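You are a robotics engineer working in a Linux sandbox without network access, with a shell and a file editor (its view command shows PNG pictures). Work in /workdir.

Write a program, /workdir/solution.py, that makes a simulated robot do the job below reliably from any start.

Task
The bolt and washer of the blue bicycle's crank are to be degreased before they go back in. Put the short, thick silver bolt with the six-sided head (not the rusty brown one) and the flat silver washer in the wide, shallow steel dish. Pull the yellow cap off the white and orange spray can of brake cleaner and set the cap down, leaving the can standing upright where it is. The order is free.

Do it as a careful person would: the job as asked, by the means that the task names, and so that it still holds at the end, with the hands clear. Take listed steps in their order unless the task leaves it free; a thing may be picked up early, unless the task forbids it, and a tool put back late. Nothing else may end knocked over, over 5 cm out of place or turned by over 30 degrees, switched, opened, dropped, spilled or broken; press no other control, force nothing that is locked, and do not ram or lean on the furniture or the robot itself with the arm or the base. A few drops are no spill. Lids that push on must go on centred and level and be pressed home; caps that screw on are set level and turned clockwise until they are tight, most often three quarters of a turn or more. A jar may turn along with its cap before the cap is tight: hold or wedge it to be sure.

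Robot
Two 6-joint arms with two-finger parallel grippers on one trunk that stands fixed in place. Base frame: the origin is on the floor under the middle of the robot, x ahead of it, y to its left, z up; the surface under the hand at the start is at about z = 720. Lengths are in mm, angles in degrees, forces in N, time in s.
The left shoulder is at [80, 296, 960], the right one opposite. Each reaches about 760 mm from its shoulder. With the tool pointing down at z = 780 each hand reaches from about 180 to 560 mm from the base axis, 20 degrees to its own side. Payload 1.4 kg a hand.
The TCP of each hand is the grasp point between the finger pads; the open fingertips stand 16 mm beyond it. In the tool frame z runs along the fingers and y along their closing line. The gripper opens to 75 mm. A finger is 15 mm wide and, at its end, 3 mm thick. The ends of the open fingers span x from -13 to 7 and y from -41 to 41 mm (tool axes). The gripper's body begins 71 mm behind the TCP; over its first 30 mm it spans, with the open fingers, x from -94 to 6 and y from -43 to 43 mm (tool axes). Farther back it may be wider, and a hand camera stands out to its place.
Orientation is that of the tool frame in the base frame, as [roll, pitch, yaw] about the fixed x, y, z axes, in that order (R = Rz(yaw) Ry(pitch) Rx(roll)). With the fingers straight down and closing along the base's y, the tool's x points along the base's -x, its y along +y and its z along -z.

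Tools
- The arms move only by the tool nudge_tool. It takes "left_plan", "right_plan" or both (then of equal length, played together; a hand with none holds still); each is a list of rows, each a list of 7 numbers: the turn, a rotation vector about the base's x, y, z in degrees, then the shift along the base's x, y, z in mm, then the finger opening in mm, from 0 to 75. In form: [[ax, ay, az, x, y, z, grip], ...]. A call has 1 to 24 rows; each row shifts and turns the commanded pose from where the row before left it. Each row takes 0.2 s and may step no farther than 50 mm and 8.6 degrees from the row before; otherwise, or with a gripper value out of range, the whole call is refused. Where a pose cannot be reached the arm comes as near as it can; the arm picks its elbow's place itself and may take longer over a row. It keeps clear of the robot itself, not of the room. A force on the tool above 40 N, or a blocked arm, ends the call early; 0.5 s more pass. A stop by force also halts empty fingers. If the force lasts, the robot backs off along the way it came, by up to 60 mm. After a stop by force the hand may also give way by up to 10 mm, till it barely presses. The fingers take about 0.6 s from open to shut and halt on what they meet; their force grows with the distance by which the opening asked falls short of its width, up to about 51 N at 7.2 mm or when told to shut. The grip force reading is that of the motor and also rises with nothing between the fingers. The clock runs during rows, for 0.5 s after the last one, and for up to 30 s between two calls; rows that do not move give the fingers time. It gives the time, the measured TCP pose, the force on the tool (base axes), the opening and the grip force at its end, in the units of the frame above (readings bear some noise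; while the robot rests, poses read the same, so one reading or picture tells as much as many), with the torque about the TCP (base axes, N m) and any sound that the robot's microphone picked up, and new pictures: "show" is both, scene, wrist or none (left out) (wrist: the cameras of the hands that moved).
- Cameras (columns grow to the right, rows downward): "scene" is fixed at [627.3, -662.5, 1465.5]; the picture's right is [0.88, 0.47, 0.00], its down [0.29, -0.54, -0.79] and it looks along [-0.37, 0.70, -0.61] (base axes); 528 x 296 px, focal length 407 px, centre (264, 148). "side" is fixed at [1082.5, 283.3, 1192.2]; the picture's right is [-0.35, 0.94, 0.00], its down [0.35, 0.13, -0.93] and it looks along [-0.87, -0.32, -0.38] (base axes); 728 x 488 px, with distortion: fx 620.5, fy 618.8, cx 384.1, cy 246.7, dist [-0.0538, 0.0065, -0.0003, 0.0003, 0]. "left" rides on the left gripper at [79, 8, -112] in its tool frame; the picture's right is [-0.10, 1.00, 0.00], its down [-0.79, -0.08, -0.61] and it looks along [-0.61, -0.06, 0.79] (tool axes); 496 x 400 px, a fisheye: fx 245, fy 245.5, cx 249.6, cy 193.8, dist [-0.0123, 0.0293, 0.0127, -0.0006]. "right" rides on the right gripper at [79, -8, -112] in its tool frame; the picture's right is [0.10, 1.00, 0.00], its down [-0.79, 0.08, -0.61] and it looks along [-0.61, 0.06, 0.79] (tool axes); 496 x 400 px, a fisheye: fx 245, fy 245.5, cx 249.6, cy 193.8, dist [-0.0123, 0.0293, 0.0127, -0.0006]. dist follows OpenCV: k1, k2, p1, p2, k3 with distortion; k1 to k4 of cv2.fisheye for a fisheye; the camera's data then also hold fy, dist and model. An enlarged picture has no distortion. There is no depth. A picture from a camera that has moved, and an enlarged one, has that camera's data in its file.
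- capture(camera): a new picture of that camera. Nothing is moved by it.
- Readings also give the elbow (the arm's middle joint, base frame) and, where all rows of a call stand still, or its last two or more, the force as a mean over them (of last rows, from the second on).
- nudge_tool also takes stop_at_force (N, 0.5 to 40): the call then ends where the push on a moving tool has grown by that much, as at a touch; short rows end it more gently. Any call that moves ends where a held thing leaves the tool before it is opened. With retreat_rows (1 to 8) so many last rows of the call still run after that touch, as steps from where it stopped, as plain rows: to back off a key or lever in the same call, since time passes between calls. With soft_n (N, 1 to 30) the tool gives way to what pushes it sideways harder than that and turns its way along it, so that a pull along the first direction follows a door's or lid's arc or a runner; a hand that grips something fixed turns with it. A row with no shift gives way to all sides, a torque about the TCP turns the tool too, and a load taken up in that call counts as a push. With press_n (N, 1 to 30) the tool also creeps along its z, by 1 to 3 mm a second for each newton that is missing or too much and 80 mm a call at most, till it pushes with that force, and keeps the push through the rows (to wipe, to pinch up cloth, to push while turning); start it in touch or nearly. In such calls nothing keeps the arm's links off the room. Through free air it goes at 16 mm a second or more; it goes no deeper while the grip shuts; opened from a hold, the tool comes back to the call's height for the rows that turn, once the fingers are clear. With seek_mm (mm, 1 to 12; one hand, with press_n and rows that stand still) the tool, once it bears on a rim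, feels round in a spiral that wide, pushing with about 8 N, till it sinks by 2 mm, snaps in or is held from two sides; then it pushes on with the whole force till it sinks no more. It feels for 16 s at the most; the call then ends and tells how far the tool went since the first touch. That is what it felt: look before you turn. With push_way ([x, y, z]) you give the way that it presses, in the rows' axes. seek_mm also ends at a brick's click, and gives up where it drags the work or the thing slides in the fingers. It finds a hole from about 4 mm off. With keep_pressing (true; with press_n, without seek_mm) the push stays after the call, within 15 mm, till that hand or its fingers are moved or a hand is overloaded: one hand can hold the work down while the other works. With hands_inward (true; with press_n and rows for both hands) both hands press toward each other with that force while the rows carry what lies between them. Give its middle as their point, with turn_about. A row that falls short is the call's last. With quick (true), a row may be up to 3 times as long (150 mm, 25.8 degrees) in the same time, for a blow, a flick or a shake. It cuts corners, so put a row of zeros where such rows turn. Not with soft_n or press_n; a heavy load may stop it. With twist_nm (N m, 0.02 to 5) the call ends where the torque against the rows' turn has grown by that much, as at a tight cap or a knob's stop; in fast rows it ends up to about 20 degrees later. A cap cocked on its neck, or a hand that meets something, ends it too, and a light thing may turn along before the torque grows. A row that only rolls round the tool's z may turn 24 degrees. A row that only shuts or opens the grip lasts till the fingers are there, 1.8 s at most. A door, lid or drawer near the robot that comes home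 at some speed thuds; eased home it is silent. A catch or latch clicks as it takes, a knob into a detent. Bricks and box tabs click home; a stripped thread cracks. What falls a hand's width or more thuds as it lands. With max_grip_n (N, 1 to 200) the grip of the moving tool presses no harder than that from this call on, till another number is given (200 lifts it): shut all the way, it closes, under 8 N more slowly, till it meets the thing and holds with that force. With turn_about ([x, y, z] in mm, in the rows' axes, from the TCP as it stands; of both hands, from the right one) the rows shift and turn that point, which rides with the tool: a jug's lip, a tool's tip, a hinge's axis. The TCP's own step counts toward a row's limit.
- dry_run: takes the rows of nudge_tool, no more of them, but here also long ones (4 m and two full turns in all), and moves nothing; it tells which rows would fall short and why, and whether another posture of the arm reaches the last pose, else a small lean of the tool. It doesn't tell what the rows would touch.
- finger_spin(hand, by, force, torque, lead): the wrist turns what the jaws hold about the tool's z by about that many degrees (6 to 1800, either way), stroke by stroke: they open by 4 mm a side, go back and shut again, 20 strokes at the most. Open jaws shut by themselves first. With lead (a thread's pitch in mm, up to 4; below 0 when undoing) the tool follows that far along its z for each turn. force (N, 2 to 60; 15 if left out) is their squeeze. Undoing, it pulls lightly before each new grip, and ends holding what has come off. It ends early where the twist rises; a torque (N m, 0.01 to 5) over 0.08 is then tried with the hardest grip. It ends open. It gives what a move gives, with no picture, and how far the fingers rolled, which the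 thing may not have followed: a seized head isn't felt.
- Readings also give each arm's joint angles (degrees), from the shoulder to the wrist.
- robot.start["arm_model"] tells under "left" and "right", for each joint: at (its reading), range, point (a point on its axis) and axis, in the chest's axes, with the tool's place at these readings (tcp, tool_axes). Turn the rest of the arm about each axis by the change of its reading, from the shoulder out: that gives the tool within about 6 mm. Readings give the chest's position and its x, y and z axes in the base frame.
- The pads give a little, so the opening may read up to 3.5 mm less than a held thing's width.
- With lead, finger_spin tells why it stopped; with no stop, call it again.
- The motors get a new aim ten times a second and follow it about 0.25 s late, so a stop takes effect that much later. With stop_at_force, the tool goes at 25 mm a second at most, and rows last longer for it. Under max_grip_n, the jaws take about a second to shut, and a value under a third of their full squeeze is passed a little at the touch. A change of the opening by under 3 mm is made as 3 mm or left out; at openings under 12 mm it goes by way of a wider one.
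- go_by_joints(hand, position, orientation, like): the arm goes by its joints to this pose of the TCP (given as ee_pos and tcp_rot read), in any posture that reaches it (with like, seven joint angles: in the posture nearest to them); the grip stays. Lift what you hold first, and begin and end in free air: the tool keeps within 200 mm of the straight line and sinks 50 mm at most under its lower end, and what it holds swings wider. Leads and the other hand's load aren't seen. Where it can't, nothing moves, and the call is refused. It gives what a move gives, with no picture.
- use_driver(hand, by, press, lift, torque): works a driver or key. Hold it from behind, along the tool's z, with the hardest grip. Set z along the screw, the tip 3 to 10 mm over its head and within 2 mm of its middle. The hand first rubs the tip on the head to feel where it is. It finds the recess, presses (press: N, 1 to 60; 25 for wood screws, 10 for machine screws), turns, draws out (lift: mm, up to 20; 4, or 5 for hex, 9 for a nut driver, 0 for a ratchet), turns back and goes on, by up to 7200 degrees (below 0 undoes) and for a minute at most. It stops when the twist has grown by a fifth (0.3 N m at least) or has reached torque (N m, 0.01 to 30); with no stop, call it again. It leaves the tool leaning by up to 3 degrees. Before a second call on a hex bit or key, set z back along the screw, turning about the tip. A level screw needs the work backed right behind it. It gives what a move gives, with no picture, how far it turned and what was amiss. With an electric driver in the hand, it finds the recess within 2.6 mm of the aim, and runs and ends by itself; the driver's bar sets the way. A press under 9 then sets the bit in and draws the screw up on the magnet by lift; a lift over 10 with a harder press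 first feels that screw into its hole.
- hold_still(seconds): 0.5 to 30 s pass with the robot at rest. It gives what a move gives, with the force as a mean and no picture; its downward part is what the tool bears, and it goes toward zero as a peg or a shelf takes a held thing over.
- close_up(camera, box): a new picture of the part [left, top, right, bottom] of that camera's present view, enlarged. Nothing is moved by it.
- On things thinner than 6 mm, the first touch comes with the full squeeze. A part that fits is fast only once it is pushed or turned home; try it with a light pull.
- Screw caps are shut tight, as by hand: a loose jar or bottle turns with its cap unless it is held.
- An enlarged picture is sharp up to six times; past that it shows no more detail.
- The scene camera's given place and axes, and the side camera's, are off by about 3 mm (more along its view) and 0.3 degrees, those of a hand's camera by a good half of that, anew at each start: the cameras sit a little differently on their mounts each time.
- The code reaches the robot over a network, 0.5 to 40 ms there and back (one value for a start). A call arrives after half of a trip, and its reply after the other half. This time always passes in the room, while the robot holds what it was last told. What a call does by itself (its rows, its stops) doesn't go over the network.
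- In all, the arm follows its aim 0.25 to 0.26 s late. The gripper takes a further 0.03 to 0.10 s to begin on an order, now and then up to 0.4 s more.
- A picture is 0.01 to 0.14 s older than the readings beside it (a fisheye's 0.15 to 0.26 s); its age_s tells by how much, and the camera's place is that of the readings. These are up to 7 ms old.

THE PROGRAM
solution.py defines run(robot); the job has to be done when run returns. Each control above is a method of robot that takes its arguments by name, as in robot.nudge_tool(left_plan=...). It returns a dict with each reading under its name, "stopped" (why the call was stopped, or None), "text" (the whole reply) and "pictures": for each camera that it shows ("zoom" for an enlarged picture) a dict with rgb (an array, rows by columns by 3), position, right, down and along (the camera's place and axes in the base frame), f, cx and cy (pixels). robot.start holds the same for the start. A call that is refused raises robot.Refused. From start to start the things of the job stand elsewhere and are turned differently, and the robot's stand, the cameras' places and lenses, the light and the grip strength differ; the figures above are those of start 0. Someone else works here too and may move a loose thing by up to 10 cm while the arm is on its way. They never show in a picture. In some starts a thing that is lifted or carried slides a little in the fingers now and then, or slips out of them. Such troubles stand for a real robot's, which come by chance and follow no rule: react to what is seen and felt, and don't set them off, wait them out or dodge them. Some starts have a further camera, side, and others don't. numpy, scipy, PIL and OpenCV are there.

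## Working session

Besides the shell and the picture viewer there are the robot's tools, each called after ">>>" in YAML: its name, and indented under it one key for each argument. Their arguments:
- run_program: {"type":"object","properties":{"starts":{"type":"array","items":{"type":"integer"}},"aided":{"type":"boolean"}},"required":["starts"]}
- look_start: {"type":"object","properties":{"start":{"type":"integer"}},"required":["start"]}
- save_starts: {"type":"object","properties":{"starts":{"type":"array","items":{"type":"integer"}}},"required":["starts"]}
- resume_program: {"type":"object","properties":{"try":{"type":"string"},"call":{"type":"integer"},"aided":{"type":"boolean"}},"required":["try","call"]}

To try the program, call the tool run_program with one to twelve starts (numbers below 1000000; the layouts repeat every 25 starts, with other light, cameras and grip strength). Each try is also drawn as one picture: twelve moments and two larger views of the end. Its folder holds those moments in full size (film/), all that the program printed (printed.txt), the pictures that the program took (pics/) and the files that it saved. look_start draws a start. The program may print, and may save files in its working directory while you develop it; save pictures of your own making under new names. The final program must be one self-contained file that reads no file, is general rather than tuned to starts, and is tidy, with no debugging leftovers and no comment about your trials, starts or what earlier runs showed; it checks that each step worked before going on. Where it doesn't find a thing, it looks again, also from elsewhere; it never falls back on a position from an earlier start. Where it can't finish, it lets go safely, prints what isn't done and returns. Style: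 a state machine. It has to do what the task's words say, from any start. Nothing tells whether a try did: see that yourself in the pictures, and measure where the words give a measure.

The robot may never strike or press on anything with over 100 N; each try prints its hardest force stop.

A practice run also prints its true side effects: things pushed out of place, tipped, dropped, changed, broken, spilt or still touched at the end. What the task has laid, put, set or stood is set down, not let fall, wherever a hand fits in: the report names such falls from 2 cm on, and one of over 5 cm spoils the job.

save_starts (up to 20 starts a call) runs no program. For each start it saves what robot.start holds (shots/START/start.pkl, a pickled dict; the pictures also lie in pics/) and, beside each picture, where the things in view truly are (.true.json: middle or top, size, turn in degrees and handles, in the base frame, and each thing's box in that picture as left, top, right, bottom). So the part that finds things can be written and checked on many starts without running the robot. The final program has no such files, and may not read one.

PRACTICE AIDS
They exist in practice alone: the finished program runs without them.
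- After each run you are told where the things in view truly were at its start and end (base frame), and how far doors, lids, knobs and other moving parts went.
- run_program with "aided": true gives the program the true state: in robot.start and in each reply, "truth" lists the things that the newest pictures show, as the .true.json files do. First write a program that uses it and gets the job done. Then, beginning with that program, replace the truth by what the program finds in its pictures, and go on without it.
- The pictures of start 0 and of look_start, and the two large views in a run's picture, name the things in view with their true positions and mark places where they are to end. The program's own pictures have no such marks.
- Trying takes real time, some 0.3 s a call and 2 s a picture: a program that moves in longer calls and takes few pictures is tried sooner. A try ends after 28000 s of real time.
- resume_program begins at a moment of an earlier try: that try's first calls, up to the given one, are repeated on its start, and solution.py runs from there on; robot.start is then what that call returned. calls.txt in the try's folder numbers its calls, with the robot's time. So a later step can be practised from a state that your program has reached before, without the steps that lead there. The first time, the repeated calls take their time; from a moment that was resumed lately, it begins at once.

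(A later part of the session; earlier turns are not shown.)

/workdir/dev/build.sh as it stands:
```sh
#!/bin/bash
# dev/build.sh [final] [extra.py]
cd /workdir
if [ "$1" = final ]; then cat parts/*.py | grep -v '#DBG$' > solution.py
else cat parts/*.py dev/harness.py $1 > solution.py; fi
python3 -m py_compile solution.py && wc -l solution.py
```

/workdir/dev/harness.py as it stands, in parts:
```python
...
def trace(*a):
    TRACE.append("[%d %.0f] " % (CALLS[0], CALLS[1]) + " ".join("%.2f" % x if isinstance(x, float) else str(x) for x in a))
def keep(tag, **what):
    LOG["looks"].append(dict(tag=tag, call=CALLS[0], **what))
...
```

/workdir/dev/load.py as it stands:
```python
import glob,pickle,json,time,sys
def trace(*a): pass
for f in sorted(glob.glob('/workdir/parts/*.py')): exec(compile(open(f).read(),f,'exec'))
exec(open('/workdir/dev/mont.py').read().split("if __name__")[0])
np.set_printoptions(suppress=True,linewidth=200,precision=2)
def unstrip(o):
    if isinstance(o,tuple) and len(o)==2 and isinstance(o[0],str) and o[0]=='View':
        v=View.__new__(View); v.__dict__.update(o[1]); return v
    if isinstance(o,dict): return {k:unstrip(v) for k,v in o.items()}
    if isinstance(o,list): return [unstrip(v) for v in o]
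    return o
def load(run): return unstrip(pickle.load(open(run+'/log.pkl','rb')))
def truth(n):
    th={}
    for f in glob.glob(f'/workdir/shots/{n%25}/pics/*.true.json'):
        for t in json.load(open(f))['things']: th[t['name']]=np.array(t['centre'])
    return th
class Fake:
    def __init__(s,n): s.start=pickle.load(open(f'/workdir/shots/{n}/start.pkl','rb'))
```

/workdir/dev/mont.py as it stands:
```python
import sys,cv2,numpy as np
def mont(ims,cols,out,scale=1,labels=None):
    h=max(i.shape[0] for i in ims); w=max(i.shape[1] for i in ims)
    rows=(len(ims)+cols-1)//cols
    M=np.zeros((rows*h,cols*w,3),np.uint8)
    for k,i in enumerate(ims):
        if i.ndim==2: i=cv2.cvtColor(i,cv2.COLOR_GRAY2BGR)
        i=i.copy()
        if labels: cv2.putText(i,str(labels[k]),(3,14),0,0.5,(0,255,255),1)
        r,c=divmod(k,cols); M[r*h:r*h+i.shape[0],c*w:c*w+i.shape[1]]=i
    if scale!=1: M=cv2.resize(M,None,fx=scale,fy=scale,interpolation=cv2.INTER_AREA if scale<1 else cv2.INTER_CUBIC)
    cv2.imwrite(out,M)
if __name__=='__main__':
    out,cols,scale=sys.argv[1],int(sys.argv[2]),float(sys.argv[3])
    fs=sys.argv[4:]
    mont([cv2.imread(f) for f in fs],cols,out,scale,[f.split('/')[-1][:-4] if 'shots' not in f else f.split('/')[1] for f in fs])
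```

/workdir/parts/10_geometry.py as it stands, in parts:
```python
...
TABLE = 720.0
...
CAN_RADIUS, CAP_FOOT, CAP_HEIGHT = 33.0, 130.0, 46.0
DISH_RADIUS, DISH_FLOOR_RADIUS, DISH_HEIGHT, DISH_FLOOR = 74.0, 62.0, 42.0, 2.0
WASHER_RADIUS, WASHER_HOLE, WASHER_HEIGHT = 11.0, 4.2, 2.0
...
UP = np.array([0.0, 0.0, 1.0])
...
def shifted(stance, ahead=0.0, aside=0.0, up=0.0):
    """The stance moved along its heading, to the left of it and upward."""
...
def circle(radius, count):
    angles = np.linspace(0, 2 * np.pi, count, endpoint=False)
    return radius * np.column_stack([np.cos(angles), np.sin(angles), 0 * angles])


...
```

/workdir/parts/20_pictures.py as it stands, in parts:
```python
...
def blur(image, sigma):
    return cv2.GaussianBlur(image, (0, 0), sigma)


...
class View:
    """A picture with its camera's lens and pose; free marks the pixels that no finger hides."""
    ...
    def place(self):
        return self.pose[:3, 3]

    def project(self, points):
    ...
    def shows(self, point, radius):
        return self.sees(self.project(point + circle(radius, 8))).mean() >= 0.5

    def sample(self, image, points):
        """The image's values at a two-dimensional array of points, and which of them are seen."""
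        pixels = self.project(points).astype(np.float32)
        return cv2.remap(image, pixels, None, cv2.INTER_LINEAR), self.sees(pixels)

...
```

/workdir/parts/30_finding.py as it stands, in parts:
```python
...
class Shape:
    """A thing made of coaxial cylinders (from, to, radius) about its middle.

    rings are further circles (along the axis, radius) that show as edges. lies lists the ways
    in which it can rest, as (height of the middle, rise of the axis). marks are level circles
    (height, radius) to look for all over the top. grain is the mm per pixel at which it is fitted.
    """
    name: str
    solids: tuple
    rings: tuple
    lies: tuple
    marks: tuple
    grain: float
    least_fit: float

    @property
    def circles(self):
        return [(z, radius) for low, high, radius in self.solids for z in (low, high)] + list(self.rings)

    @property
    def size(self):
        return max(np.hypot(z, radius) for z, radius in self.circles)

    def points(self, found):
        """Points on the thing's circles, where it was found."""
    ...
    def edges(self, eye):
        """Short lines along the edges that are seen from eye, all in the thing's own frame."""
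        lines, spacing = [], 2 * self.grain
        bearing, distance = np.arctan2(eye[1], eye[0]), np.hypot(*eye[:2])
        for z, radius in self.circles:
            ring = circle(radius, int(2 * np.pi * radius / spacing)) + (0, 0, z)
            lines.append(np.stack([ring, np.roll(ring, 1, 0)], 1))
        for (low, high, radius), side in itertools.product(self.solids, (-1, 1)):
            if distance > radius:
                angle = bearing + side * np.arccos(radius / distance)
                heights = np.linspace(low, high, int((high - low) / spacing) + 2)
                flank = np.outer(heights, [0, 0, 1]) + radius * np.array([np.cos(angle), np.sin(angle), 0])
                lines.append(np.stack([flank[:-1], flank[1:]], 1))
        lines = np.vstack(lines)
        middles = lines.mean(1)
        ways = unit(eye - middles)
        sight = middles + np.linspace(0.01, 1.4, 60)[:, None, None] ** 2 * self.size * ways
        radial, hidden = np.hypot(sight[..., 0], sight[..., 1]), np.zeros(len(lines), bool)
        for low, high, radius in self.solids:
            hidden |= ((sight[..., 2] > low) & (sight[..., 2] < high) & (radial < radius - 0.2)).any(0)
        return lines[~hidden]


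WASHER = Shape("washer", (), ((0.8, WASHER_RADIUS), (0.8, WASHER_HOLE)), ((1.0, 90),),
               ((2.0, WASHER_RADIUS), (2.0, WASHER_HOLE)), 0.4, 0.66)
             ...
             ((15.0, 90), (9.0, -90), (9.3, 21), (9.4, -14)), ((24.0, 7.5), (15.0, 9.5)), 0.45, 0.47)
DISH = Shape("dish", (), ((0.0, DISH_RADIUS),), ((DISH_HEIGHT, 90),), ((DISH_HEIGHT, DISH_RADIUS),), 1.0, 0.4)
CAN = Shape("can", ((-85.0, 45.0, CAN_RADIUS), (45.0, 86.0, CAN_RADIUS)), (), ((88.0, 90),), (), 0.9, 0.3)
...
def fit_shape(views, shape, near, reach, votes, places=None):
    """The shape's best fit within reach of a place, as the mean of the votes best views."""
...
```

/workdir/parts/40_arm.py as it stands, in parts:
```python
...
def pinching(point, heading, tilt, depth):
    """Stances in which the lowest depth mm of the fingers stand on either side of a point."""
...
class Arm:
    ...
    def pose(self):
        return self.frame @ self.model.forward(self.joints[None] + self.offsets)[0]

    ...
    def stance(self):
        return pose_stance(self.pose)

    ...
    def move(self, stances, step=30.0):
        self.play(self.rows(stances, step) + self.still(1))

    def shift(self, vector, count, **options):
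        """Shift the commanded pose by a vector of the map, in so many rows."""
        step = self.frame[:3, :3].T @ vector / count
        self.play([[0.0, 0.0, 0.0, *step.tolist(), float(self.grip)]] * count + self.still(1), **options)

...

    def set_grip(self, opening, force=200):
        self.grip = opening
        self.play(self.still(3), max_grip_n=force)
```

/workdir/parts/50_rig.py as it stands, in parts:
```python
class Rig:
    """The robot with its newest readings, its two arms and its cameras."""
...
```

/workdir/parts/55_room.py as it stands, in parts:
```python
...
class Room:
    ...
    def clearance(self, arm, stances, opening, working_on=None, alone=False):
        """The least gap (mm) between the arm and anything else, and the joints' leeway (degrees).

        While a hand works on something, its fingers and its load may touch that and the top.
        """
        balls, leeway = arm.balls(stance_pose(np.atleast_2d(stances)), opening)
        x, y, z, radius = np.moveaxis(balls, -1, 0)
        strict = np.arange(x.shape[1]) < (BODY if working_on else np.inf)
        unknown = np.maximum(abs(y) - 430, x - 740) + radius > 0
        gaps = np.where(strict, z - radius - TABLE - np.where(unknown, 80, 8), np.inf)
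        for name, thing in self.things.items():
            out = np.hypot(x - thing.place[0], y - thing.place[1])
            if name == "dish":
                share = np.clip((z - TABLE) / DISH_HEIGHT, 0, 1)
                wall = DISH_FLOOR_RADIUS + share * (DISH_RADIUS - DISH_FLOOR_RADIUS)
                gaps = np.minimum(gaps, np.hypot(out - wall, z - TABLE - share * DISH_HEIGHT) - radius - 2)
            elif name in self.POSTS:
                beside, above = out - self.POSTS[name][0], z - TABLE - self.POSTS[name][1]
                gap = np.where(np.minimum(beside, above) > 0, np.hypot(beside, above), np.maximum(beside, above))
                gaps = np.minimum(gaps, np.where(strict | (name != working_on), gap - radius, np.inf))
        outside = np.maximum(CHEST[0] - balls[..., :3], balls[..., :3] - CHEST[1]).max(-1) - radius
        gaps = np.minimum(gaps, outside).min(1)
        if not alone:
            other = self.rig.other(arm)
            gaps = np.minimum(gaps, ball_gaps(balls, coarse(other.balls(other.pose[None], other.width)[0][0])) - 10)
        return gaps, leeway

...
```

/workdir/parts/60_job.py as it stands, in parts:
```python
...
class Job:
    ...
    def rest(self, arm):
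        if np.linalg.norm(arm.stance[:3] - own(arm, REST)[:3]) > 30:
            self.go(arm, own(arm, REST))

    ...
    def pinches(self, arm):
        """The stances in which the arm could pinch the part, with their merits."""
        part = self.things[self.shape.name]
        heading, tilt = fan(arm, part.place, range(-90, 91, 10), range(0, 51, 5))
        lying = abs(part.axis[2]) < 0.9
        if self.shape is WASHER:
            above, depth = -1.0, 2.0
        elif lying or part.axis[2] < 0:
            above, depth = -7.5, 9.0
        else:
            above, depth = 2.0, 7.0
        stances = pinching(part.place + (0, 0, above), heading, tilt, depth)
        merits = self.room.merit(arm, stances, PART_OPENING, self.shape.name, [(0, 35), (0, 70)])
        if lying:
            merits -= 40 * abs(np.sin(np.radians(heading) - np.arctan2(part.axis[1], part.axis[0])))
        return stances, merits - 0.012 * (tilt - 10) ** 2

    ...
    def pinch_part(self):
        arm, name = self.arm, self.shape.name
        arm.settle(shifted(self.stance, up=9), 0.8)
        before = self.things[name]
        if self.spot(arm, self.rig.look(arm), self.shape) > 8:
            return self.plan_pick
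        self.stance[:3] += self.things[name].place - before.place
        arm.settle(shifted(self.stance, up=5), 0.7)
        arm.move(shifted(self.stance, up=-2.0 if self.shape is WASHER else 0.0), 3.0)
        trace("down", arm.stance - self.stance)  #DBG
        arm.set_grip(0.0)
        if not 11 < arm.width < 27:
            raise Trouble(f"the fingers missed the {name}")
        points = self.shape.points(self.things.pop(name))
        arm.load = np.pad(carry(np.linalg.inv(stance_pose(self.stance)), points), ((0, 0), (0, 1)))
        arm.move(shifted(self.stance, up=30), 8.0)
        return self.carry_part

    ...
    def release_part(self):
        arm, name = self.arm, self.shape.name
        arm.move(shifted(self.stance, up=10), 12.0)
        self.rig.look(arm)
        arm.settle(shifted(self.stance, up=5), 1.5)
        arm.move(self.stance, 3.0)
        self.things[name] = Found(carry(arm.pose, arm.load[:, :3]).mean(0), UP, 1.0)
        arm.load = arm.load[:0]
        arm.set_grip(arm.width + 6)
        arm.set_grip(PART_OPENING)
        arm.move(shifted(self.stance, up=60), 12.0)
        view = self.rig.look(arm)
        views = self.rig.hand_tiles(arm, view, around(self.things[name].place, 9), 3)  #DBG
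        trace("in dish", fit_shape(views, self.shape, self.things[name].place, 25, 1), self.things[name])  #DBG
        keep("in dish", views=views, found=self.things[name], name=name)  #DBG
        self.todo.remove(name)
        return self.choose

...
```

```bash
cd /workdir; cut -c1-230 runs/007_start0/trace.txt
```

```text
[0 0] STATE calibrate
[7 2]    nudge left 4 [300.1 300.1 965.7] F [ 2.5 -0.4  1.4] w 74.90 g 0.10 
[8 4]    nudge right 6 [ 300.  -297.8  964.2] F [ 1.  -0.3  1. ] w 74.90 g 0.10 
[9 4] locate left True [295.72 299.16 968.52] [-4.33 -0.97  2.92] [ 0.99 -2.32 -0.84]
[10 4] locate right True [ 298.89 -294.35  964.31] [-1.04  3.48  0.12] [ 1.52 -4.44  0.04]
[10 4] STATE survey
[11 7]    nudge left 2 [302.1 301.7 959.5] F [-2.3 -1.5 -2.7] w 74.90 g 0.10 
[12 7] locate left True [299.49 303.06 963.27] [1.6  2.34 0.8 ] [0.04 0.09 0.1 ]
[19 9]    nudge right 2 [ 299.8 -303.4  964.5] F [-4.1  0.6 -2.5] w 74.90 g 0.20 
[20 9] locate right True [ 300.23 -298.56  962.33] [ 1.59  1.39 -1.86] [ 0.2  -0.02  0.31]
[28 12]    nudge left 7 [330.8 149.2 960. ] F [-3.2  2.7 -1.5] w 74.90 g 0.10 
[29 12] locate left True [327.85 147.55 963.3 ] [-0.81 -2.35 -2.91] [ 0.37 -0.08  0.21]
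[41 14]    nudge right 6 [ 330.5 -157.7  963.6] F [-4.8 -1.9 -1.7] w 74.90 g 0.00 
[42 14] locate right True [ 327.91 -146.43  963.41] [ 0.03  4.39 -2.01] [-0.41  0.09 -0.24]
[53 17]    nudge left 6 [453.9 219.3 959.7] F [ 2.2 -1.   0.7] w 74.90 g 0.00 
[54 17] locate left True [448.55 218.28 965.29] [-2.17 -0.45 -1.5 ] [ 0.06  0.38 -0.17]
[61 20]    nudge right 6 [ 450.2 -225.5  960.8] F [ 1.3 -0.2  1.4] w 74.90 g 0.10 
[62 20] locate right True [ 448.64 -219.66  965.69] [-0.59 -1.21 -0.58] [-0.05  0.29  0.05]
[68 20] mount left [-0.52 -1.43 -2.3 ]
[68 20] mount right [-1.8   1.16  3.15]
[69 20] search can Found(place=array([445.6, 108. , 808. ]), axis=array([0., 0., 1.]), fit=0.7544660568237305) 7 3
[69 20] search dish Found(place=array([473., 261., 762.]), axis=array([0., 0., 1.]), fit=0.5453429818153381) 7 3
[69 20] search washer Found(place=array([326.,  12., 721.]), axis=array([0., 0., 1.]), fit=0.9508213996887207) 40 3
[69 20] search bolt Found(place=array([429.85, -78.  , 735.  ]), axis=array([0., 0., 1.]), fit=0.6317233443260193) 40 3
[69 20] route left 18 0 [[450.0, 220.0, 963.0, -10.0, 30.0], [290.0, 400.0, 985.0, 0.0, 5.0]]
[70 40]    nudge left 12 [297.2 393.6 983.9] F [-0.1 -0.7 -1.1] w 74.90 g 0.10 
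[70 40] route right 18 0 [[447.0, -221.0, 968.0, 10.0, 30.0], [290.0, -400.0, 985.0, -0.0, 5.0]]
[71 43]    nudge right 12 [ 296.8 -398.6  983.2] F [-1.9  1.3 -1.2] w 74.90 g 0.00 
[71 43] STATE choose
[71 43] STATE plan_pick
[71 43] option left 329.70 [325.85  12.16 736.89 -47.27  10.  ] 164.84
[71 43] option right 224.80 [325.86  11.84 736.89  49.55  10.  ] -inf
[71 43] STATE approach_part
[72 45]    nudge left 3 [297.2 394.  984. ] F [ 0.8 -0.8 -0.6] w 37.80 g 0.00 
[72 45] route left 18 0 [[292.0, 398.0, 984.0, 0.0, 5.0], [326.0, 12.0, 867.0, -47.0, 10.0]]
[73 49]    nudge left 19 [330.7  19.  871.3] F [0.3 1.  0.1] w 37.80 g 0.20 
[74 49] locate left True [328.96  17.33 869.71] [ 3.01  1.13 -1.84] [ 0.21 -0.39  0.24]
[75 49] track can Found(place=array([444.4, 107.7, 808. ]), axis=array([0., 0., 1.]), fit=0.7153146266937256) 2
[75 49] track dish Found(place=array([474., 262., 762.]), axis=array([0., 0., 1.]), fit=0.38686323165893555) 2
[75 49] search dish Found(place=array([482., 214., 762.]), axis=array([0., 0., 1.]), fit=0.426908403635025) 2 1
[76 49] spot washer Found(place=array([326.,  12., 721.]), axis=array([0., 0., 1.]), fit=0.9570415019989014) 1
[76 49] route left 18 0 [[329.0, 17.0, 870.0, -47.0, 11.0], [326.0, 12.0, 769.0, -47.0, 10.0]]
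[77 51]    nudge left 6 [330.6  10.1 774.3] F [0.3 0.7 1.2] w 37.80 g 0.10 
[78 51] locate left True [329.89   9.44 772.81] [-0.83  0.84  0.34] [ 0.02 -0.15  0.01]
[79 51] track can Found(place=array([445. , 107.4, 808. ]), axis=array([0., 0., 1.]), fit=0.711519718170166) 2
[79 51] track dish Found(place=array([482., 214., 762.]), axis=array([0., 0., 1.]), fit=0.434784471988678) 2
[80 51] spot washer Found(place=array([325.6,  11.6, 721. ]), axis=array([0., 0., 1.]), fit=0.9184752106666565) 1
[80 51] STATE pinch_part
[80 51] settle left [ 4.44 -2.31 26.92] [-0.17 -0.63 -0.29]
[81 53]    nudge left 4 [325.5  13.6 745.5] F [-0.4  0.2  2.5] w 37.80 g 0.10 
[81 53] settle left [-0.05  1.33 -2.04] [ 0.2  -0.29 -0.38]
[82 54]    nudge left 2 [324.   13.9 744.3] F [-2.6  3.2  1.1] w 37.80 g 0.00 
[82 54] settle left [-1.52  1.65 -3.33] [ 0.14  0.35 -0.16]
[83 55]    nudge left 2 [326.1  11.2 747.8] F [-2.7  3.3  1.7] w 37.80 g 0.00 
[83 55] settle left [ 0.5  -1.08  0.21] [ 0.06  0.28 -0.06]
[84 56]    nudge left 2 [325.1  11.4 746.4] F [ 1.4 -0.7 -0.1] w 37.80 g 0.00 
[84 56] settle left [-0.47 -0.87 -1.2 ] [-0.03  0.21  0.23]
[85 57]    nudge left 2 [324.7  13.3 745.5] F [ 2.6 -1.9 -0.1] w 37.80 g 0.00 
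[86 57] locate left True [322.69  12.57 744.05] [-1.92 -0.24  0.28] [ 0.29  0.13 -0.18]
[87 57] spot washer Found(place=array([325.2,  11.6, 721. ]), axis=array([0., 0., 1.]), fit=0.9013150930404663) 1
[87 57] settle left [-2.36  0.81  2.16] [0.42 0.47 0.05]
[88 58]    nudge left 2 [326.6  11.9 745.1] F [ 1.1 -0.2  0.2] w 37.80 g 0.10 
[88 58] settle left [-0.46 -0.6   1.84] [ 0.19 -0.01  0.08]
[89 59]    nudge left 2 [326.8  12.5 742.6] F [-0.7  1.1  0.2] w 37.80 g 0.10 
[89 59] settle left [-0.21  0.03 -0.62] [-0.16 -0.22 -0.05]
[90 60]    nudge left 4 [327.6  11.6 739.7] F [-0.4 -1.   1.1] w 37.80 g 0.10 
[90 60] down [ 0.63 -0.84  1.52 -0.05  0.57]
[91 62]    nudge left 3 [327.3  10.9 739.4] F [-1.6  1.8  2.1] w 0.00 g 39.80 
```

```bash
cd /workdir; cat > dev/e4.py <<'E'

def MAIN(robot):
    rig=Rig(robot); arm=rig.right
    arm.set_grip(38.)
    for x,y,h,t in ((380,-220,10,10),(400,-220,10,0),(520,-200,12,25),(560,-60,25,42)):
        s=pinching(np.array([x,y,TABLE]),np.array([h]),np.array([t]),2.)[0]
        arm.move(shifted(s,up=80)); arm.move(shifted(s,up=22),10.)
        arm.shift(np.array([0,0,-6.]),3)
        z0=arm.stance.copy(); print(x,y,h,t,s)
        for k in range(1,19):
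            arm.shift(np.array([0,0,-2.]),1)
            print('  cmd %.0f'%(-2*k),(arm.stance-z0).round(1),np.array(rig.state['right_ft_force']))
            if rig.state['right_ft_force'][2]>14: break
        arm.shift(np.array([0,0,80.]),6)
E
dev/build.sh dev/e4.py
```

```text
1255 solution.py
```

>>> run_program:
  starts: [0]

```text
start 0: the program ran to its end; ended at 98 s after 89 calls; force stops 0; side effects: none; picture: runs/008_start0/film.png
truly, at the start (base frame, mm): crank bolt middle [431.0, -80.0, 732.0], turned -37.0 degrees; parts dish middle [476.0, 260.0, 741.0], turned -91.0 degrees; 22 mm washer middle [327.0, 11.0, 721.0], turned -163.0 degrees; brake cleaner can middle [448.0, 107.0, 801.0], turned -168.0 degrees; lid middle [448.0, 107.0, 873.0], turned -168.0 degrees; open tin middle [330.0, -490.0, 757.0], turned -90.0 degrees; pedal middle [413.0, -641.0, 730.0], turned -10.0 degrees; pedal platform middle [410.0, -654.0, 730.0], turned to 0.0 degrees (shut 0.0, open 360.0)
truly, at the end (base frame, mm): crank bolt middle [431.0, -80.0, 732.0], turned -37.0 degrees; parts dish middle [476.0, 260.0, 741.0], turned -91.0 degrees; 22 mm washer middle [327.0, 11.0, 721.0], turned -163.0 degrees; brake cleaner can middle [448.0, 107.0, 801.0], turned -168.0 degrees; pliers handle middle [677.0, -164.0, 725.0], turned to 0.0 degrees (shut 0.0, open 28.0); black pliers middle [675.0, -175.0, 725.0], turned 10.0 degrees; pliers handle middle [668.0, -220.0, 726.0], turned to 0.0 degrees (shut 0.0, open 28.0); lid middle [448.0, 107.0, 873.0], turned -168.0 degrees; steel pin middle [729.0, 51.0, 723.0], turned -177.0 degrees; red pliers middle [673.0, -242.0, 726.0], turned 2.0 degrees; 13 mm spanner middle [641.0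, -290.0, 723.0], turned -177.0 degrees; socket wrench middle [803.0, -22.0, 730.0], turned -168.0 degrees; screwdriver middle [708.0, 211.0, 728.0], turned -152.0 degrees; crank dust cap middle [792.0, 84.0, 724.0], turned -90.0 degrees; steel pipe middle [847.0, -84.0, 732.0], turned -157.0 degrees; 10 mm spanner middle [780.0, 128.0, 723.0], turned 152.0 degrees
truly, parts that move: pedal platform turns from 0 (shut) to 360 (open) degrees: 0 at the start, 0 to 0 on the way, 0 at the end; pliers handle turns from 0 (shut) to 28 (open) degrees: 0 at the start, 0 to 0 on the way, 0 at the end; pliers handle turns from 0 (shut) to 28 (open) degrees: 0 at the start, 0 to 0 on the way, 0 at the end
1.    0.7 -19.    0.1  -0.3] [-2.  -0.4  7.9]
  cmd -30 [ -0.9   0.4 -19.1   0.1  -0.3] [-3.5 -0.9  9.1]
  cmd -32 [ -0.7  -0.  -19.    0.   -0.3] [-4.4 -0.7 10.2]
  cmd -34 [ -0.7   0.4 -19.    0.1  -0.5] [-4.1 -1.4 10.5]
  cmd -36 [ -0.7   0.3 -19.1   0.1  -0.6] [-4.9 -0.2 12.2]
520 -200 12 25 [ 518.03 -200.42  737.25   12.     25.  ]
  cmd -2 [-0.6 -0.2 -2.8 -0.  -0.2] [-1.5 -0.4  1.4]
  cmd -4 [-0.3 -0.7 -4.4 -0.  -0.2] [-1.3  0.6  2.4]
  cmd -6 [ 0.1 -0.4 -6.9 -0.  -0.2] [-0.4  0.3  1.8]
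  cmd -8 [ 0.2 -0.3 -9.  -0.  -0.1] [-0.9  0.3  1.8]
  cmd -10 [  0.3  -0.3 -11.5  -0.   -0.1] [-1.4  0.3  2. ]
  cmd -12 [  0.6  -0.1 -12.7  -0.   -0.1] [-0.7  0.5  1.4]
  cmd -14 [  0.4  -0.1 -14.4   0.    0. ] [ 0.3 -0.6  1.2]
  cmd -16 [  0.3  -0.5 -16.1   0.    0. ] [-0.6  0.6  2.1]
  cmd -18 [  0.6  -0.4 -18.   -0.   -0.1] [0.6 0.  1.1]
  cmd -20 [ -0.   -0.4 -20.9  -0.   -0.3] [-1.5  0.   1.8]
  cmd -22 [ -0.3  -0.2 -22.8  -0.   -0.3] [ 0.3 -0.5  1.9]
  cmd -24 [  0.9  -0.4 -24.    0.    0. ] [-1.1 -0.7  0. ]
  cmd -26 [  0.7  -0.1 -26.   -0.   -0.1] [0.  0.1 1. ]
  cmd -28 [ -0.6  -0.3 -29.5  -0.   -0.4] [-1.3  0.6  2. ]
  cmd -30 [  0.3  -0.4 -31.4  -0.   -0.2] [-0.6 -0.6  1.1]
  cmd -32 [  1.   -0.1 -32.5  -0.   -0.1] [-0.9  0.2  1.8]
  cmd -34 [  1.5  -0.2 -34.3   0.    0. ] [-0.5  0.   1.9]
  cmd -36 [  1.4   0.2 -34.3   0.    0. ] [-1.5  0.1  3.1]
560 -60 25 42 [554.56 -62.54 736.24  25.    42.  ]
  cmd -2 [-0.6 -0.2 -3.  -0.  -0.1] [-1.8 -0.6  1. ]
  cmd -4 [-0.1  0.6 -3.7  0.   0.1] [-0.3 -0.9  1.7]
  cmd -6 [-1.4 -0.  -7.2 -0.  -0.3] [-1.1 -0.4  0.9]
  cmd -8 [-0.8  0.1 -9.  -0.  -0.1] [-2.3 -0.8  2.4]
  cmd -10 [ -1.8  -0.3 -12.7  -0.   -0.4] [-2.2 -2.   2.1]
  cmd -12 [ -1.4  -0.5 -13.6  -0.   -0.3] [-1.9 -0.9  1.3]
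  cmd -14 [ -1.9  -0.8 -17.3  -0.   -0.5] [-1.1 -1.5  1.7]
  cmd -16 [ -2.1  -0.2 -19.3  -0.   -0.5] [-3.2 -1.4  1.8]
  cmd -18 [ -2.3  -0.2 -21.6   0.1  -0.5] [-2.7 -1.6  1.5]
  cmd -20 [ -2.   -0.7 -22.8  -0.   -0.5] [-1.5 -1.8  2. ]
  cmd -22 [ -2.4  -0.6 -25.1  -0.   -0.6] [-3.1 -1.6  2.4]
  cmd -24 [ -2.2  -1.1 -26.3   0.3  -0.5] [-3.9 -0.6  2.3]
  cmd -26 [ -1.7  -0.8 -27.    0.3  -0.4] [-2.3 -1.6  2.1]
  cmd -28 [ -2.7  -1.2 -30.6   0.3  -0.7] [-3.  -2.   2.5]
  cmd -30 [ -1.6  -0.3 -29.5   0.3  -0.2] [-2.  -1.   1.9]
  cmd -32 [ -2.2  -0.8 -31.9   0.3  -0.4] [-3.6 -1.3  2.6]
  cmd -34 [ -2.2  -0.7 -32.    0.3  -0.5] [-4.8 -2.3  4. ]
  cmd -36 [ -2.2  -0.7 -32.1   0.3  -0.5] [-5.3 -2.2  6.2]
calls 89, robot time 98, real 73, cpu 1
```

```bash
cd /workdir; head -40 runs/008_start0/printed.txt
```

```text
380 -220 10 10 [ 379.79 -220.04  736.89   10.     10.  ]
  cmd -2 [-0.3 -0.4 -2.4 -0.  -0.2] [-0.5  0.5  2.1]
  cmd -4 [-0.3 -0.1 -4.  -0.  -0.2] [-0.3  0.   1.8]
  cmd -6 [ 0.1 -0.  -5.7 -0.  -0.1] [-0.7  0.7  1.8]
  cmd -8 [-0.1 -0.1 -8.1 -0.  -0.1] [ 0.3 -0.4  0. ]
  cmd -10 [ -0.4  -0.1 -10.2  -0.   -0.2] [-0.1 -1.2  1.9]
  cmd -12 [  0.2  -0.  -11.7  -0.   -0.1] [ 0.2 -0.5  1.8]
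  cmd -14 [ -0.4  -0.4 -14.3  -0.1  -0.2] [-0.1 -0.6  2.1]
  cmd -16 [ -0.5  -0.3 -16.5  -0.1  -0.3] [-0.9  0.3  2. ]
  cmd -18 [ -0.3  -0.3 -18.5  -0.1  -0.3] [-1.  -0.6  2.2]
  cmd -20 [ -0.1  -0.4 -19.6  -0.1  -0.3] [-1.7 -1.2  1. ]
  cmd -22 [ -0.7  -0.4 -22.8  -0.1  -0.4] [-1.2 -0.5  1.2]
  cmd -24 [ -0.5  -0.6 -22.9  -0.1  -0.4] [-1.5 -0.5  3.2]
  cmd -26 [ -0.7  -0.3 -23.   -0.1  -0.4] [-1.7  0.2  5.1]
  cmd -28 [ -0.6  -0.3 -23.   -0.1  -0.4] [-2.7  0.   6.1]
  cmd -30 [ -0.6  -0.4 -23.1  -0.1  -0.4] [-3.1 -0.6  9.4]
  cmd -32 [ -0.7  -0.1 -23.1  -0.   -0.4] [-4.3 -0.7  8.1]
  cmd -34 [ -0.6  -0.6 -23.2  -0.1  -0.4] [-4.4 -1.2 11.2]
  cmd -36 [ -0.7  -0.3 -23.2  -0.   -0.4] [-4.1  0.1 12.9]
400 -220 10 0 [ 400.4  -219.93  736.     10.      0.  ]
  cmd -2 [ 0.7  0.5 -1.7  0.1  0.2] [-0.8  0.5  2. ]
  cmd -4 [ 0.4  0.7 -3.2  0.1  0.2] [-0.7 -0.3  2.2]
  cmd -6 [ 0.7  0.5 -5.6  0.1  0.2] [-0.4  0.2  1.8]
  cmd -8 [-0.6  0.4 -7.5  0.1  0.2] [-0.5  0.5  1.8]
  cmd -10 [ -1.8  -0.  -11.6   0.1  -0.3] [-2.4 -0.2  1.5]
  cmd -12 [ -0.8   0.4 -12.7   0.1  -0.1] [-2.4  0.6  1.9]
  cmd -14 [ -0.6   0.3 -14.5   0.1  -0.1] [-1.5 -0.5  2.1]
  cmd -16 [ -0.7   1.  -15.5   0.2   0. ] [-1.4 -1.1  1.7]
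  cmd -18 [ -0.8   0.4 -18.7   0.1  -0.2] [0.2 0.2 1. ]
  cmd -20 [ -0.7  -0.1 -18.8  -0.   -0.2] [-2.7 -0.5  2.8]
  cmd -22 [ -0.9   0.3 -18.9   0.1  -0.2] [-2.2 -0.7  3.9]
  cmd -24 [ -0.9  -0.2 -19.   -0.   -0.2] [-6.4 -0.5  6.6]
  cmd -26 [ -0.9  -0.  -18.9   0.1  -0.3] [-2.2 -1.4  6.1]
  cmd -28 [ -1.    0.7 -19.    0.1  -0.3] [-2.  -0.4  7.9]
  cmd -30 [ -0.9   0.4 -19.1   0.1  -0.3] [-3.5 -0.9  9.1]
  cmd -32 [ -0.7  -0.  -19.    0.   -0.3] [-4.4 -0.7 10.2]
  cmd -34 [ -0.7   0.4 -19.    0.1  -0.5] [-4.1 -1.4 10.5]
  cmd -36 [ -0.7   0.3 -19.1   0.1  -0.6] [-4.9 -0.2 12.2]
520 -200 12 25 [ 518.03 -200.42  737.25   12.     25.  ]
  cmd -2 [-0.6 -0.2 -2.8 -0.  -0.2] [-1.5 -0.4  1.4]
```

```bash
cd /workdir; cat > dev/t9.py <<'E'
exec(open('dev/load.py').read())
ims=[]
for n in (1,5,9,12,16,21):
    D=load(f'runs/006_start{n}'); th=truth(n); c=th['parts dish'].copy(); c[2]=TABLE
    vs=[View(D['start']['pictures']['scene'])]+[h['view'] for h in D['hand'] if h['arm']=='left']
    for v in vs:
        px=v.project(c+circle(95,16)+(0,0,20)); lo,hi=px.min(0),px.max(0); m=(lo+hi)/2; s=(hi-lo).max()
        k=260/s; A=np.array([[k,0,130-k*m[0]],[0,k,130-k*m[1]]])
        im=cv2.warpAffine(v.rgb[...,::-1],A,(260,260),flags=cv2.INTER_CUBIC)
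        for r,z in((74,42),(62,2)):
            for p in v.project(c+circle(r,16)+(0,0,z)): cv2.circle(im,(A@np.r_[p,1]).round().astype(int).tolist(),1,(0,255,0) if z>10 else (0,0,255),-1)
        ims.append(im)
mont(ims,6,'v/dish.png')
E
python3 dev/t9.py
```

```text
(no output)
```

View /workdir/v/dish.png

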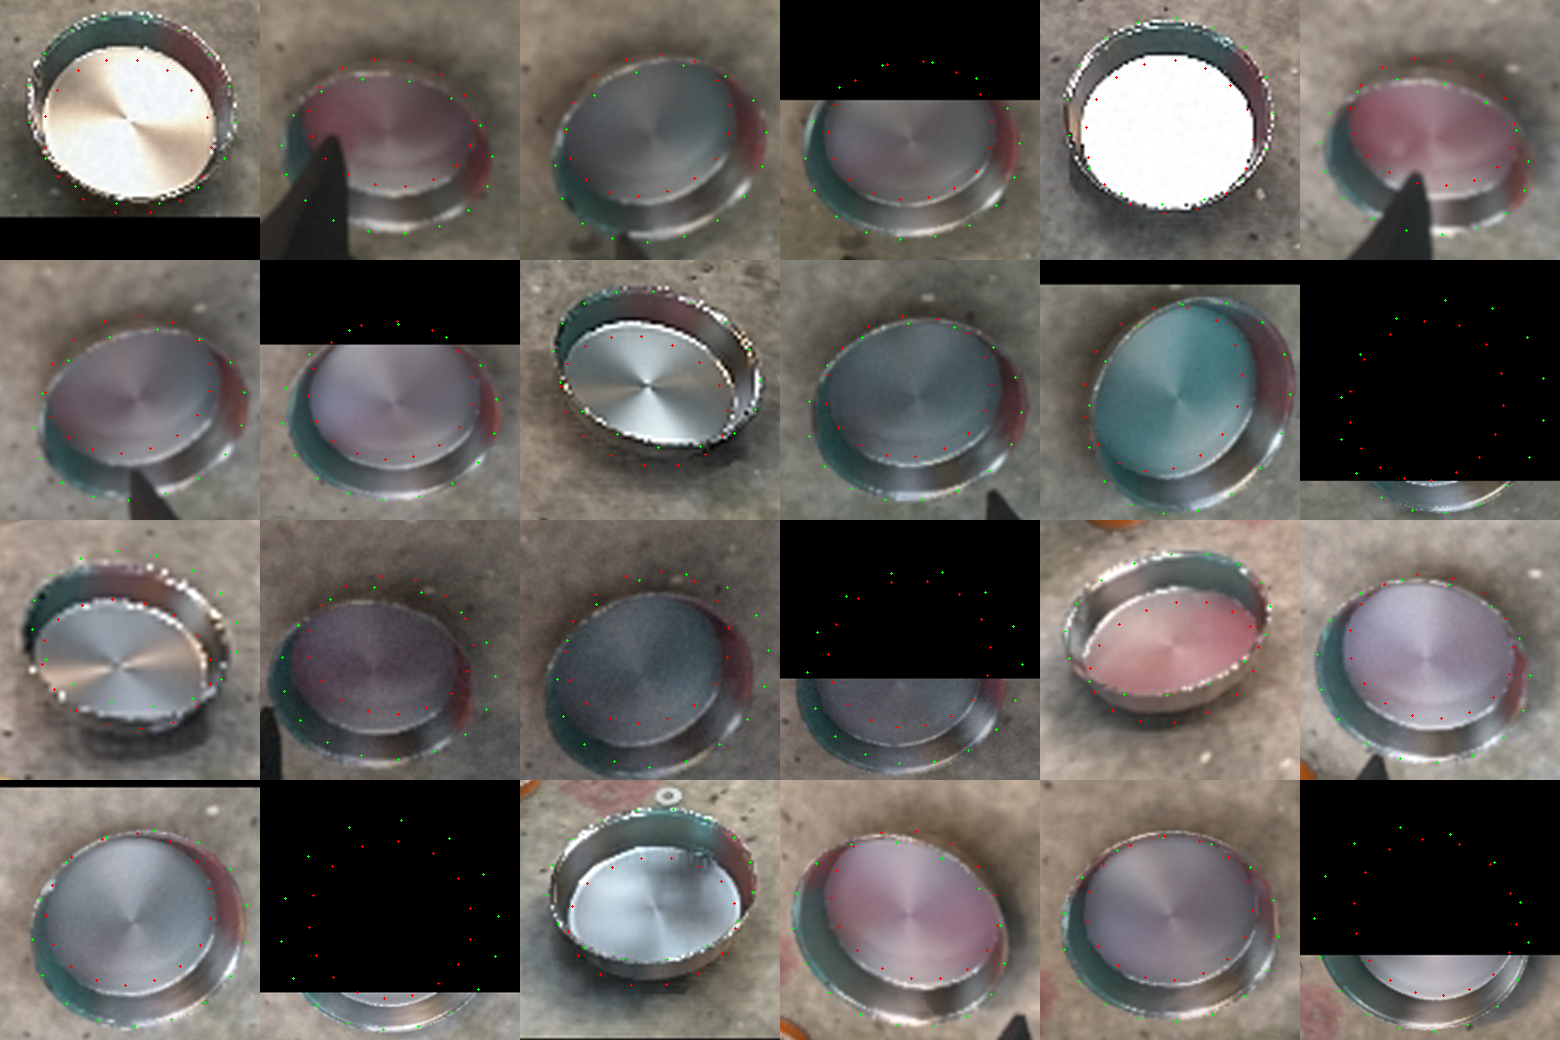

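```bash
cd /workdir; python3 - <<'E'
p='/workdir/parts/30_finding.py'; s=open(p).read()
s=s.replace('''    least_fit: float

''','''    least_fit: float
    mouth: float = 0.0

''')
s=s.replace('''        return lines[~hidden]
''','''        if self.mouth:
            passing = middles - ways * middles[:, 2:] / ways[:, 2:]
            hidden |= np.linalg.norm(passing, axis=1) > self.mouth + 0.5
        return lines[~hidden]
''')
s=s.replace('''grain is the mm per pixel at which it is fitted.
''','''grain is the mm per pixel at which it is fitted.
    A hollow thing shows its lower rings only through its mouth, which has that radius.
''')
open(p,'w').write(s)
E
cat > dev/t10.py <<'E'
exec(open('dev/load.py').read())
data=[]
for n in (1,2,3,5,7,8,9,10,12,16,19,21):
    D=load(f'runs/006_start{n}'); th=truth(n); c=th['parts dish']
    vs=[View(D['start']['pictures']['scene'])]+[h['view'] for h in D['hand'] if h['arm']=='left'][:2]
    data+=[(v,c) for v in vs]
def score(R,r,z):
    S=Shape("dish",(),((0.,R),(z,r)),((42.,90),),(),1.0,.4,R)
    f=np.array([fit_shape([v],S,c,14,1).fit for v,c in data]); return f
for R in (73,74,75):
  for r in (62,64,66):
    print(R,r,[ '%.2f/%.2f'%(f[::3].mean(),(f[1::3].mean()+f[2::3].mean())/2) for f in (score(R,r,z) for z in (-41,-39,-37,-35))])
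E
time python3 dev/t10.py
```

```text
73 62 ['0.48/0.47', '0.51/0.49', '0.53/0.50', '0.55/0.52']
73 64 ['0.52/0.49', '0.55/0.51', '0.56/0.52', '0.57/0.54']
73 66 ['0.54/0.51', '0.55/0.52', '0.56/0.53', '0.59/0.54']
74 62 ['0.48/0.46', '0.51/0.47', '0.54/0.50', '0.56/0.52']
74 64 ['0.53/0.48', '0.55/0.51', '0.57/0.52', '0.58/0.53']
74 66 ['0.54/0.51', '0.56/0.52', '0.57/0.53', '0.59/0.54']
75 62 ['0.48/0.44', '0.50/0.46', '0.53/0.48', '0.56/0.50']
75 64 ['0.52/0.47', '0.54/0.49', '0.57/0.51', '0.58/0.52']
75 66 ['0.53/0.49', '0.55/0.51', '0.57/0.52', '0.58/0.53']
real	0m14.704s
user	0m14.623s
sys	0m0.268s
```

```bash
cd /workdir; sed -i 's/for R in (73,74,75)/for R in (73.5,)/; s/for r in (62,64,66)/for r in (64,65,66,67,68)/; s/(-41,-39,-37,-35)/(-37,-35,-33,-31,-29)/' dev/t10.py; python3 dev/t10.py
```

```text
73.5 64 ['0.56/0.52', '0.58/0.53', '0.59/0.55', '0.62/0.57', '0.63/0.57']
73.5 65 ['0.57/0.53', '0.58/0.54', '0.60/0.55', '0.61/0.56', '0.62/0.56']
73.5 66 ['0.57/0.53', '0.58/0.54', '0.60/0.55', '0.61/0.55', '0.61/0.55']
73.5 67 ['0.57/0.53', '0.59/0.54', '0.60/0.55', '0.60/0.54', '0.60/0.53']
73.5 68 ['0.58/0.53', '0.59/0.54', '0.59/0.54', '0.59/0.53', '0.58/0.52']
```

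```bash
cd /workdir; cat > dev/t10.py <<'E'
exec(open('dev/load.py').read())
rs=np.arange(56,80,1.); zs=np.r_[0:18:2,38:46:2]
tot=np.zeros((2,len(zs),len(rs))); cnt=tot.copy()
for n in (1,2,3,5,7,8,9,10,16,19,21):
    D=load(f'runs/006_start{n}'); th=truth(n); c=th['parts dish']
    hs=[h['view'] for h in D['hand']]
    c=fit_shape(hs,DISH,c,14,3).place*[1,1,0]+[0,0,TABLE]
    for g,vs in enumerate((D['scene'],[t for h in D['hand'] for t in h['tiles']])):
      for v in vs:
        if not v.shows(c,50): continue
        for i,z in enumerate(zs):
            P=c+np.array([circle(r,90) for r in np.arange(52,84,.5)])+(0,0,z)
            im,seen=v.sample(np.log(v.rgb.astype(np.float32)+12),P)
            d=np.linalg.norm(np.gradient(blur(im,1),axis=0),axis=-1); d=d**2/(d**2+.02**2)
            q=P+(v.place-P)*((TABLE+42-P[...,2:])/(v.place[2]-P[...,2:])); ok=seen&((np.linalg.norm((q-c)[...,:2],axis=-1)<68)|(z>30))
            tot[g,i]+=(d*ok).sum(1)[8:56:2]; cnt[g,i]+=ok.sum(1)[8:56:2]
for g in (0,1):
    print(rs.astype(int)); 
    for z,row in zip(zs,tot[g]/cnt[g]): print('%2d'%z,(row*100).round().astype(int))
E
python3 dev/t10.py
```

```text
[56 57 58 59 60 61 62 63 64 65 66 67 68 69 70 71 72 73 74 75 76 77 78 79]
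 0 [14 16 21 25 28 31 36 42 46 50 54 58 60 63 64 62 59 55 52 46 44 46 41 41]
 2 [15 18 23 27 30 35 41 45 51 58 61 63 66 68 66 59 54 53 50 47 44 40 38 34]
 4 [16 20 25 30 35 38 46 54 58 61 67 73 72 67 59 57 54 50 46 41 36 35 31 30]
 6 [18 23 28 33 39 47 52 58 64 73 76 73 69 63 59 53 49 44 38 35 32 30 27 26]
 8 [21 25 31 40 46 49 60 66 75 77 76 69 66 60 53 48 41 34 33 30 26 27 25 25]
10 [23 29 37 43 49 58 68 77 80 77 74 68 60 53 43 39 33 29 28 25 26 23 22 22]
12 [26 34 42 46 58 68 78 81 80 79 68 59 49 43 37 32 28 26 25 24 21 21 22 23]
14 [32 39 43 58 67 74 80 84 78 67 56 49 42 36 29 25 24 23 23 22 20 22 23 24]
16 [34 40 55 64 73 80 83 76 65 57 46 41 35 29 26 24 20 23 22 20 21 23 26 26]
38 [27 27 28 27 26 26 27 27 29 29 32 39 48 64 71 76 79 82 80 73 65 57 48 45]
40 [27 27 26 26 26 26 26 26 29 32 35 40 50 63 70 82 85 87 84 75 62 51 42 37]
42 [26 26 26 25 25 26 27 28 30 33 40 49 54 57 70 78 81 84 84 72 60 46 37 30]
44 [26 26 27 26 27 28 28 30 35 40 48 52 55 62 67 70 77 79 74 65 55 41 33 30]
[56 57 58 59 60 61 62 63 64 65 66 67 68 69 70 71 72 73 74 75 76 77 78 79]
 0 [28 30 32 33 36 38 39 40 41 42 43 43 44 45 47 49 50 51 52 50 50 48 45 41]
 2 [29 31 32 35 37 39 41 42 43 44 45 47 48 50 53 54 55 54 53 52 48 44 39 37]
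 4 [29 31 33 36 39 41 42 44 47 48 50 53 55 57 58 58 57 55 52 48 42 38 36 34]
 6 [30 32 35 37 41 43 46 49 52 54 57 60 62 62 61 59 56 50 45 40 38 34 32 30]
 8 [30 33 36 40 44 48 52 56 58 63 65 66 67 64 61 54 49 43 38 35 31 29 26 24]
10 [30 35 39 44 49 55 59 63 68 72 72 69 66 59 53 44 39 34 30 27 24 21 20 19]
12 [31 37 43 51 57 63 69 74 77 76 72 65 57 48 40 34 29 25 22 20 19 19 18 18]
14 [33 42 51 58 66 72 79 80 77 71 63 53 43 34 28 24 21 19 18 17 18 18 17 17]
16 [39 47 59 67 75 79 80 73 69 60 47 38 29 24 21 19 18 18 18 18 17 17 17 17]
38 [24 23 24 24 25 26 29 33 36 39 43 48 55 62 70 74 72 69 66 62 59 56 53 50]
40 [24 24 24 24 25 27 28 31 33 38 42 49 57 67 73 73 77 75 72 69 63 56 48 42]
42 [25 25 26 26 27 28 29 31 34 39 44 48 55 62 69 73 75 78 80 75 63 52 42 35]
44 [26 27 27 28 29 30 32 34 36 41 46 51 57 60 62 68 72 75 73 65 56 46 40 37]
```

```bash
cd /workdir; python3 - <<'E'
import json
d=json.load(open('shots/0/pics/000_side.true.json')) if __import__('os').path.exists('shots/0/pics/000_side.true.json') else None
print(json.dumps(d)[:2500])
E
ls start0/pics shots/0/pics; grep -o 'goal[^}]*' start0/pics/*.json | head
```

```text
{"time_s": 0.0, "things": [{"name": "crank bolt", "centre": [431.0, -80.0, 732.0], "size": [19.0, 19.0, 24.0], "yaw": -37.0, "tilt": 0, "foot_top_z": [720.0, 744.0], "box": [295, 345, 309, 365]}, {"name": "parts dish", "centre": [476.0, 260.0, 741.0], "size": [150.0, 146.0, 42.0], "yaw": -91.0, "tilt": 0, "foot_top_z": [720.0, 762.0], "box": [485, 372, 622, 471]}, {"name": "22 mm washer", "centre": [327.0, 11.0, 721.0], "size": [22.0, 19.0, 2.0], "yaw": -163.0, "tilt": 0, "foot_top_z": [720.0, 722.0], "box": [382, 335, 397, 343]}, {"name": "brake cleaner can", "centre": [448.0, 107.0, 801.0], "size": [66.0, 66.0, 162.0], "yaw": -168.0, "tilt":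 0, "foot_top_z": [720.0, 881.0], "box": [402, 310, 458, 414]}, {"name": "lid", "centre": [448.0, 107.0, 873.0], "size": [66.0, 66.0, 46.0], "yaw": -168.0, "tilt": 0, "foot_top_z": [850.0, 896.0], "box": [404, 263, 460, 321]}, {"name": "open tin", "centre": [330.0, -490.0, 757.0], "size": [84.0, 84.0, 75.0], "yaw": -90.0, "tilt": 0, "foot_top_z": [720.0, 795.0], "box": [98, 240, 147, 299]}, {"name": "pedal", "centre": [413.0, -641.0, 730.0], "size": [17.0, 15.0, 106.0], "yaw": -10.0, "tilt": 90, "foot_top_z": [723.0, 738.0]}, {"name": "pedal platform", "centre": [410.0, -654.0, 730.0], "moves": "turns", "axis": [-0.17, -0.98, 0.0], "pivot": [420.0, -600.0, 730.0], "now": 0.0, "shut_open": [0.0, 360.0]}]}
shots/0/pics:
000_left.json
000_left.png
000_left.true.json
000_right.json
000_right.png
000_right.true.json
000_scene.json
000_scene.png
000_scene.true.json
000_side.json
000_side.png
000_side.true.json

start0/pics:
000_left.json
000_left.png
000_right.json
000_right.png
000_scene.json
000_scene.png
000_side.json
000_side.png
```

View /workdir/start0/pics/000_scene.png

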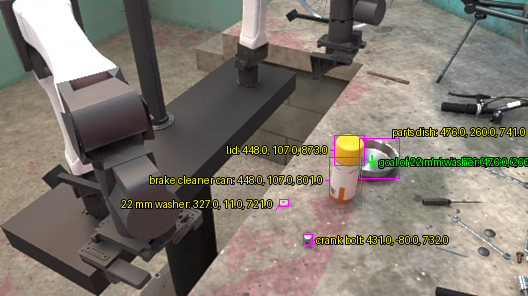

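```bash
cd /workdir; python3 - <<'E'
p='/workdir/parts/10_geometry.py'; s=open(p).read()
s=s.replace("74.0, 62.0, 42.0, 2.0","74.0, 63.0, 42.0, 13.0")
open(p,'w').write(s)
p='/workdir/parts/30_finding.py'; s=open(p).read()
s=s.replace('''DISH = Shape("dish", (), ((0.0, DISH_RADIUS),), ((DISH_HEIGHT, 90),), ((DISH_HEIGHT, DISH_RADIUS),), 1.0, 0.4)''',
'''DISH = Shape("dish", (), ((0.0, DISH_RADIUS), (DISH_FLOOR - DISH_HEIGHT, DISH_FLOOR_RADIUS)),
             ((DISH_HEIGHT, 90),), ((DISH_HEIGHT, DISH_RADIUS),), 1.0, 0.42, DISH_RADIUS)''')
open(p,'w').write(s)
p='/workdir/parts/55_room.py'; s=open(p).read()
s=s.replace('''                share = np.clip((z - TABLE) / DISH_HEIGHT, 0, 1)
                wall = DISH_FLOOR_RADIUS + share * (DISH_RADIUS - DISH_FLOOR_RADIUS)
                gaps = np.minimum(gaps, np.hypot(out - wall, z - TABLE - share * DISH_HEIGHT) - radius - 2)
''','''                height = np.minimum(z - TABLE, DISH_HEIGHT)
                wall = np.interp(height, [DISH_FLOOR, DISH_HEIGHT], [DISH_FLOOR_RADIUS, DISH_RADIUS])
                gaps = np.minimum(gaps, np.hypot(out - wall, z - TABLE - height) - radius - 2)
''')
open(p,'w').write(s)
p='/workdir/parts/40_arm.py'; s=open(p).read()
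s=s.replace('''    def set_grip(self''','''    def touch_down(self, lowest):
        """Lower the hand in small steps until it no longer follows; tell whether it came to rest."""
        heights = [self.pose[2, 3]]
        while heights[-1] > lowest and len(heights) < 25:
            self.shift(-2.5 * UP, 1)
            heights.append(self.pose[2, 3])
            if len(heights) > 2 and heights[-3] - heights[-1] < 0.7:
                return True
        return False

    def set_grip(self''')
open(p,'w').write(s)
p='/workdir/parts/60_job.py'; s=open(p).read()
s=s.replace('''        arm.move(shifted(self.stance, up=-2.0 if self.shape is WASHER else 0.0), 3.0)
''','''        if self.shape is WASHER:
            arm.touch_down(self.stance[2] - 8)
        else:
            arm.move(self.stance, 3.0)
''')
s=s.replace('''        arm.move(self.stance, 3.0)
        self.things[name] = F''','''        arm.touch_down(self.stance[2] - 20)
        trace("down", arm.stance - self.stance)  #DBG
        self.things[name] = F''')
open(p,'w').write(s)
p='/workdir/dev/harness.py'; s=open(p).read()
s=s.replace('''def keep(tag''','''Found.__repr__ = lambda f: "<%s%s fit %.2f>" % (f.place.round(1), "" if f.axis[2] > .99 else f.axis.round(2), f.fit)
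def keep(tag''')
open(p,'w').write(s)
E
dev/build.sh
```

```text
1262 solution.py
```

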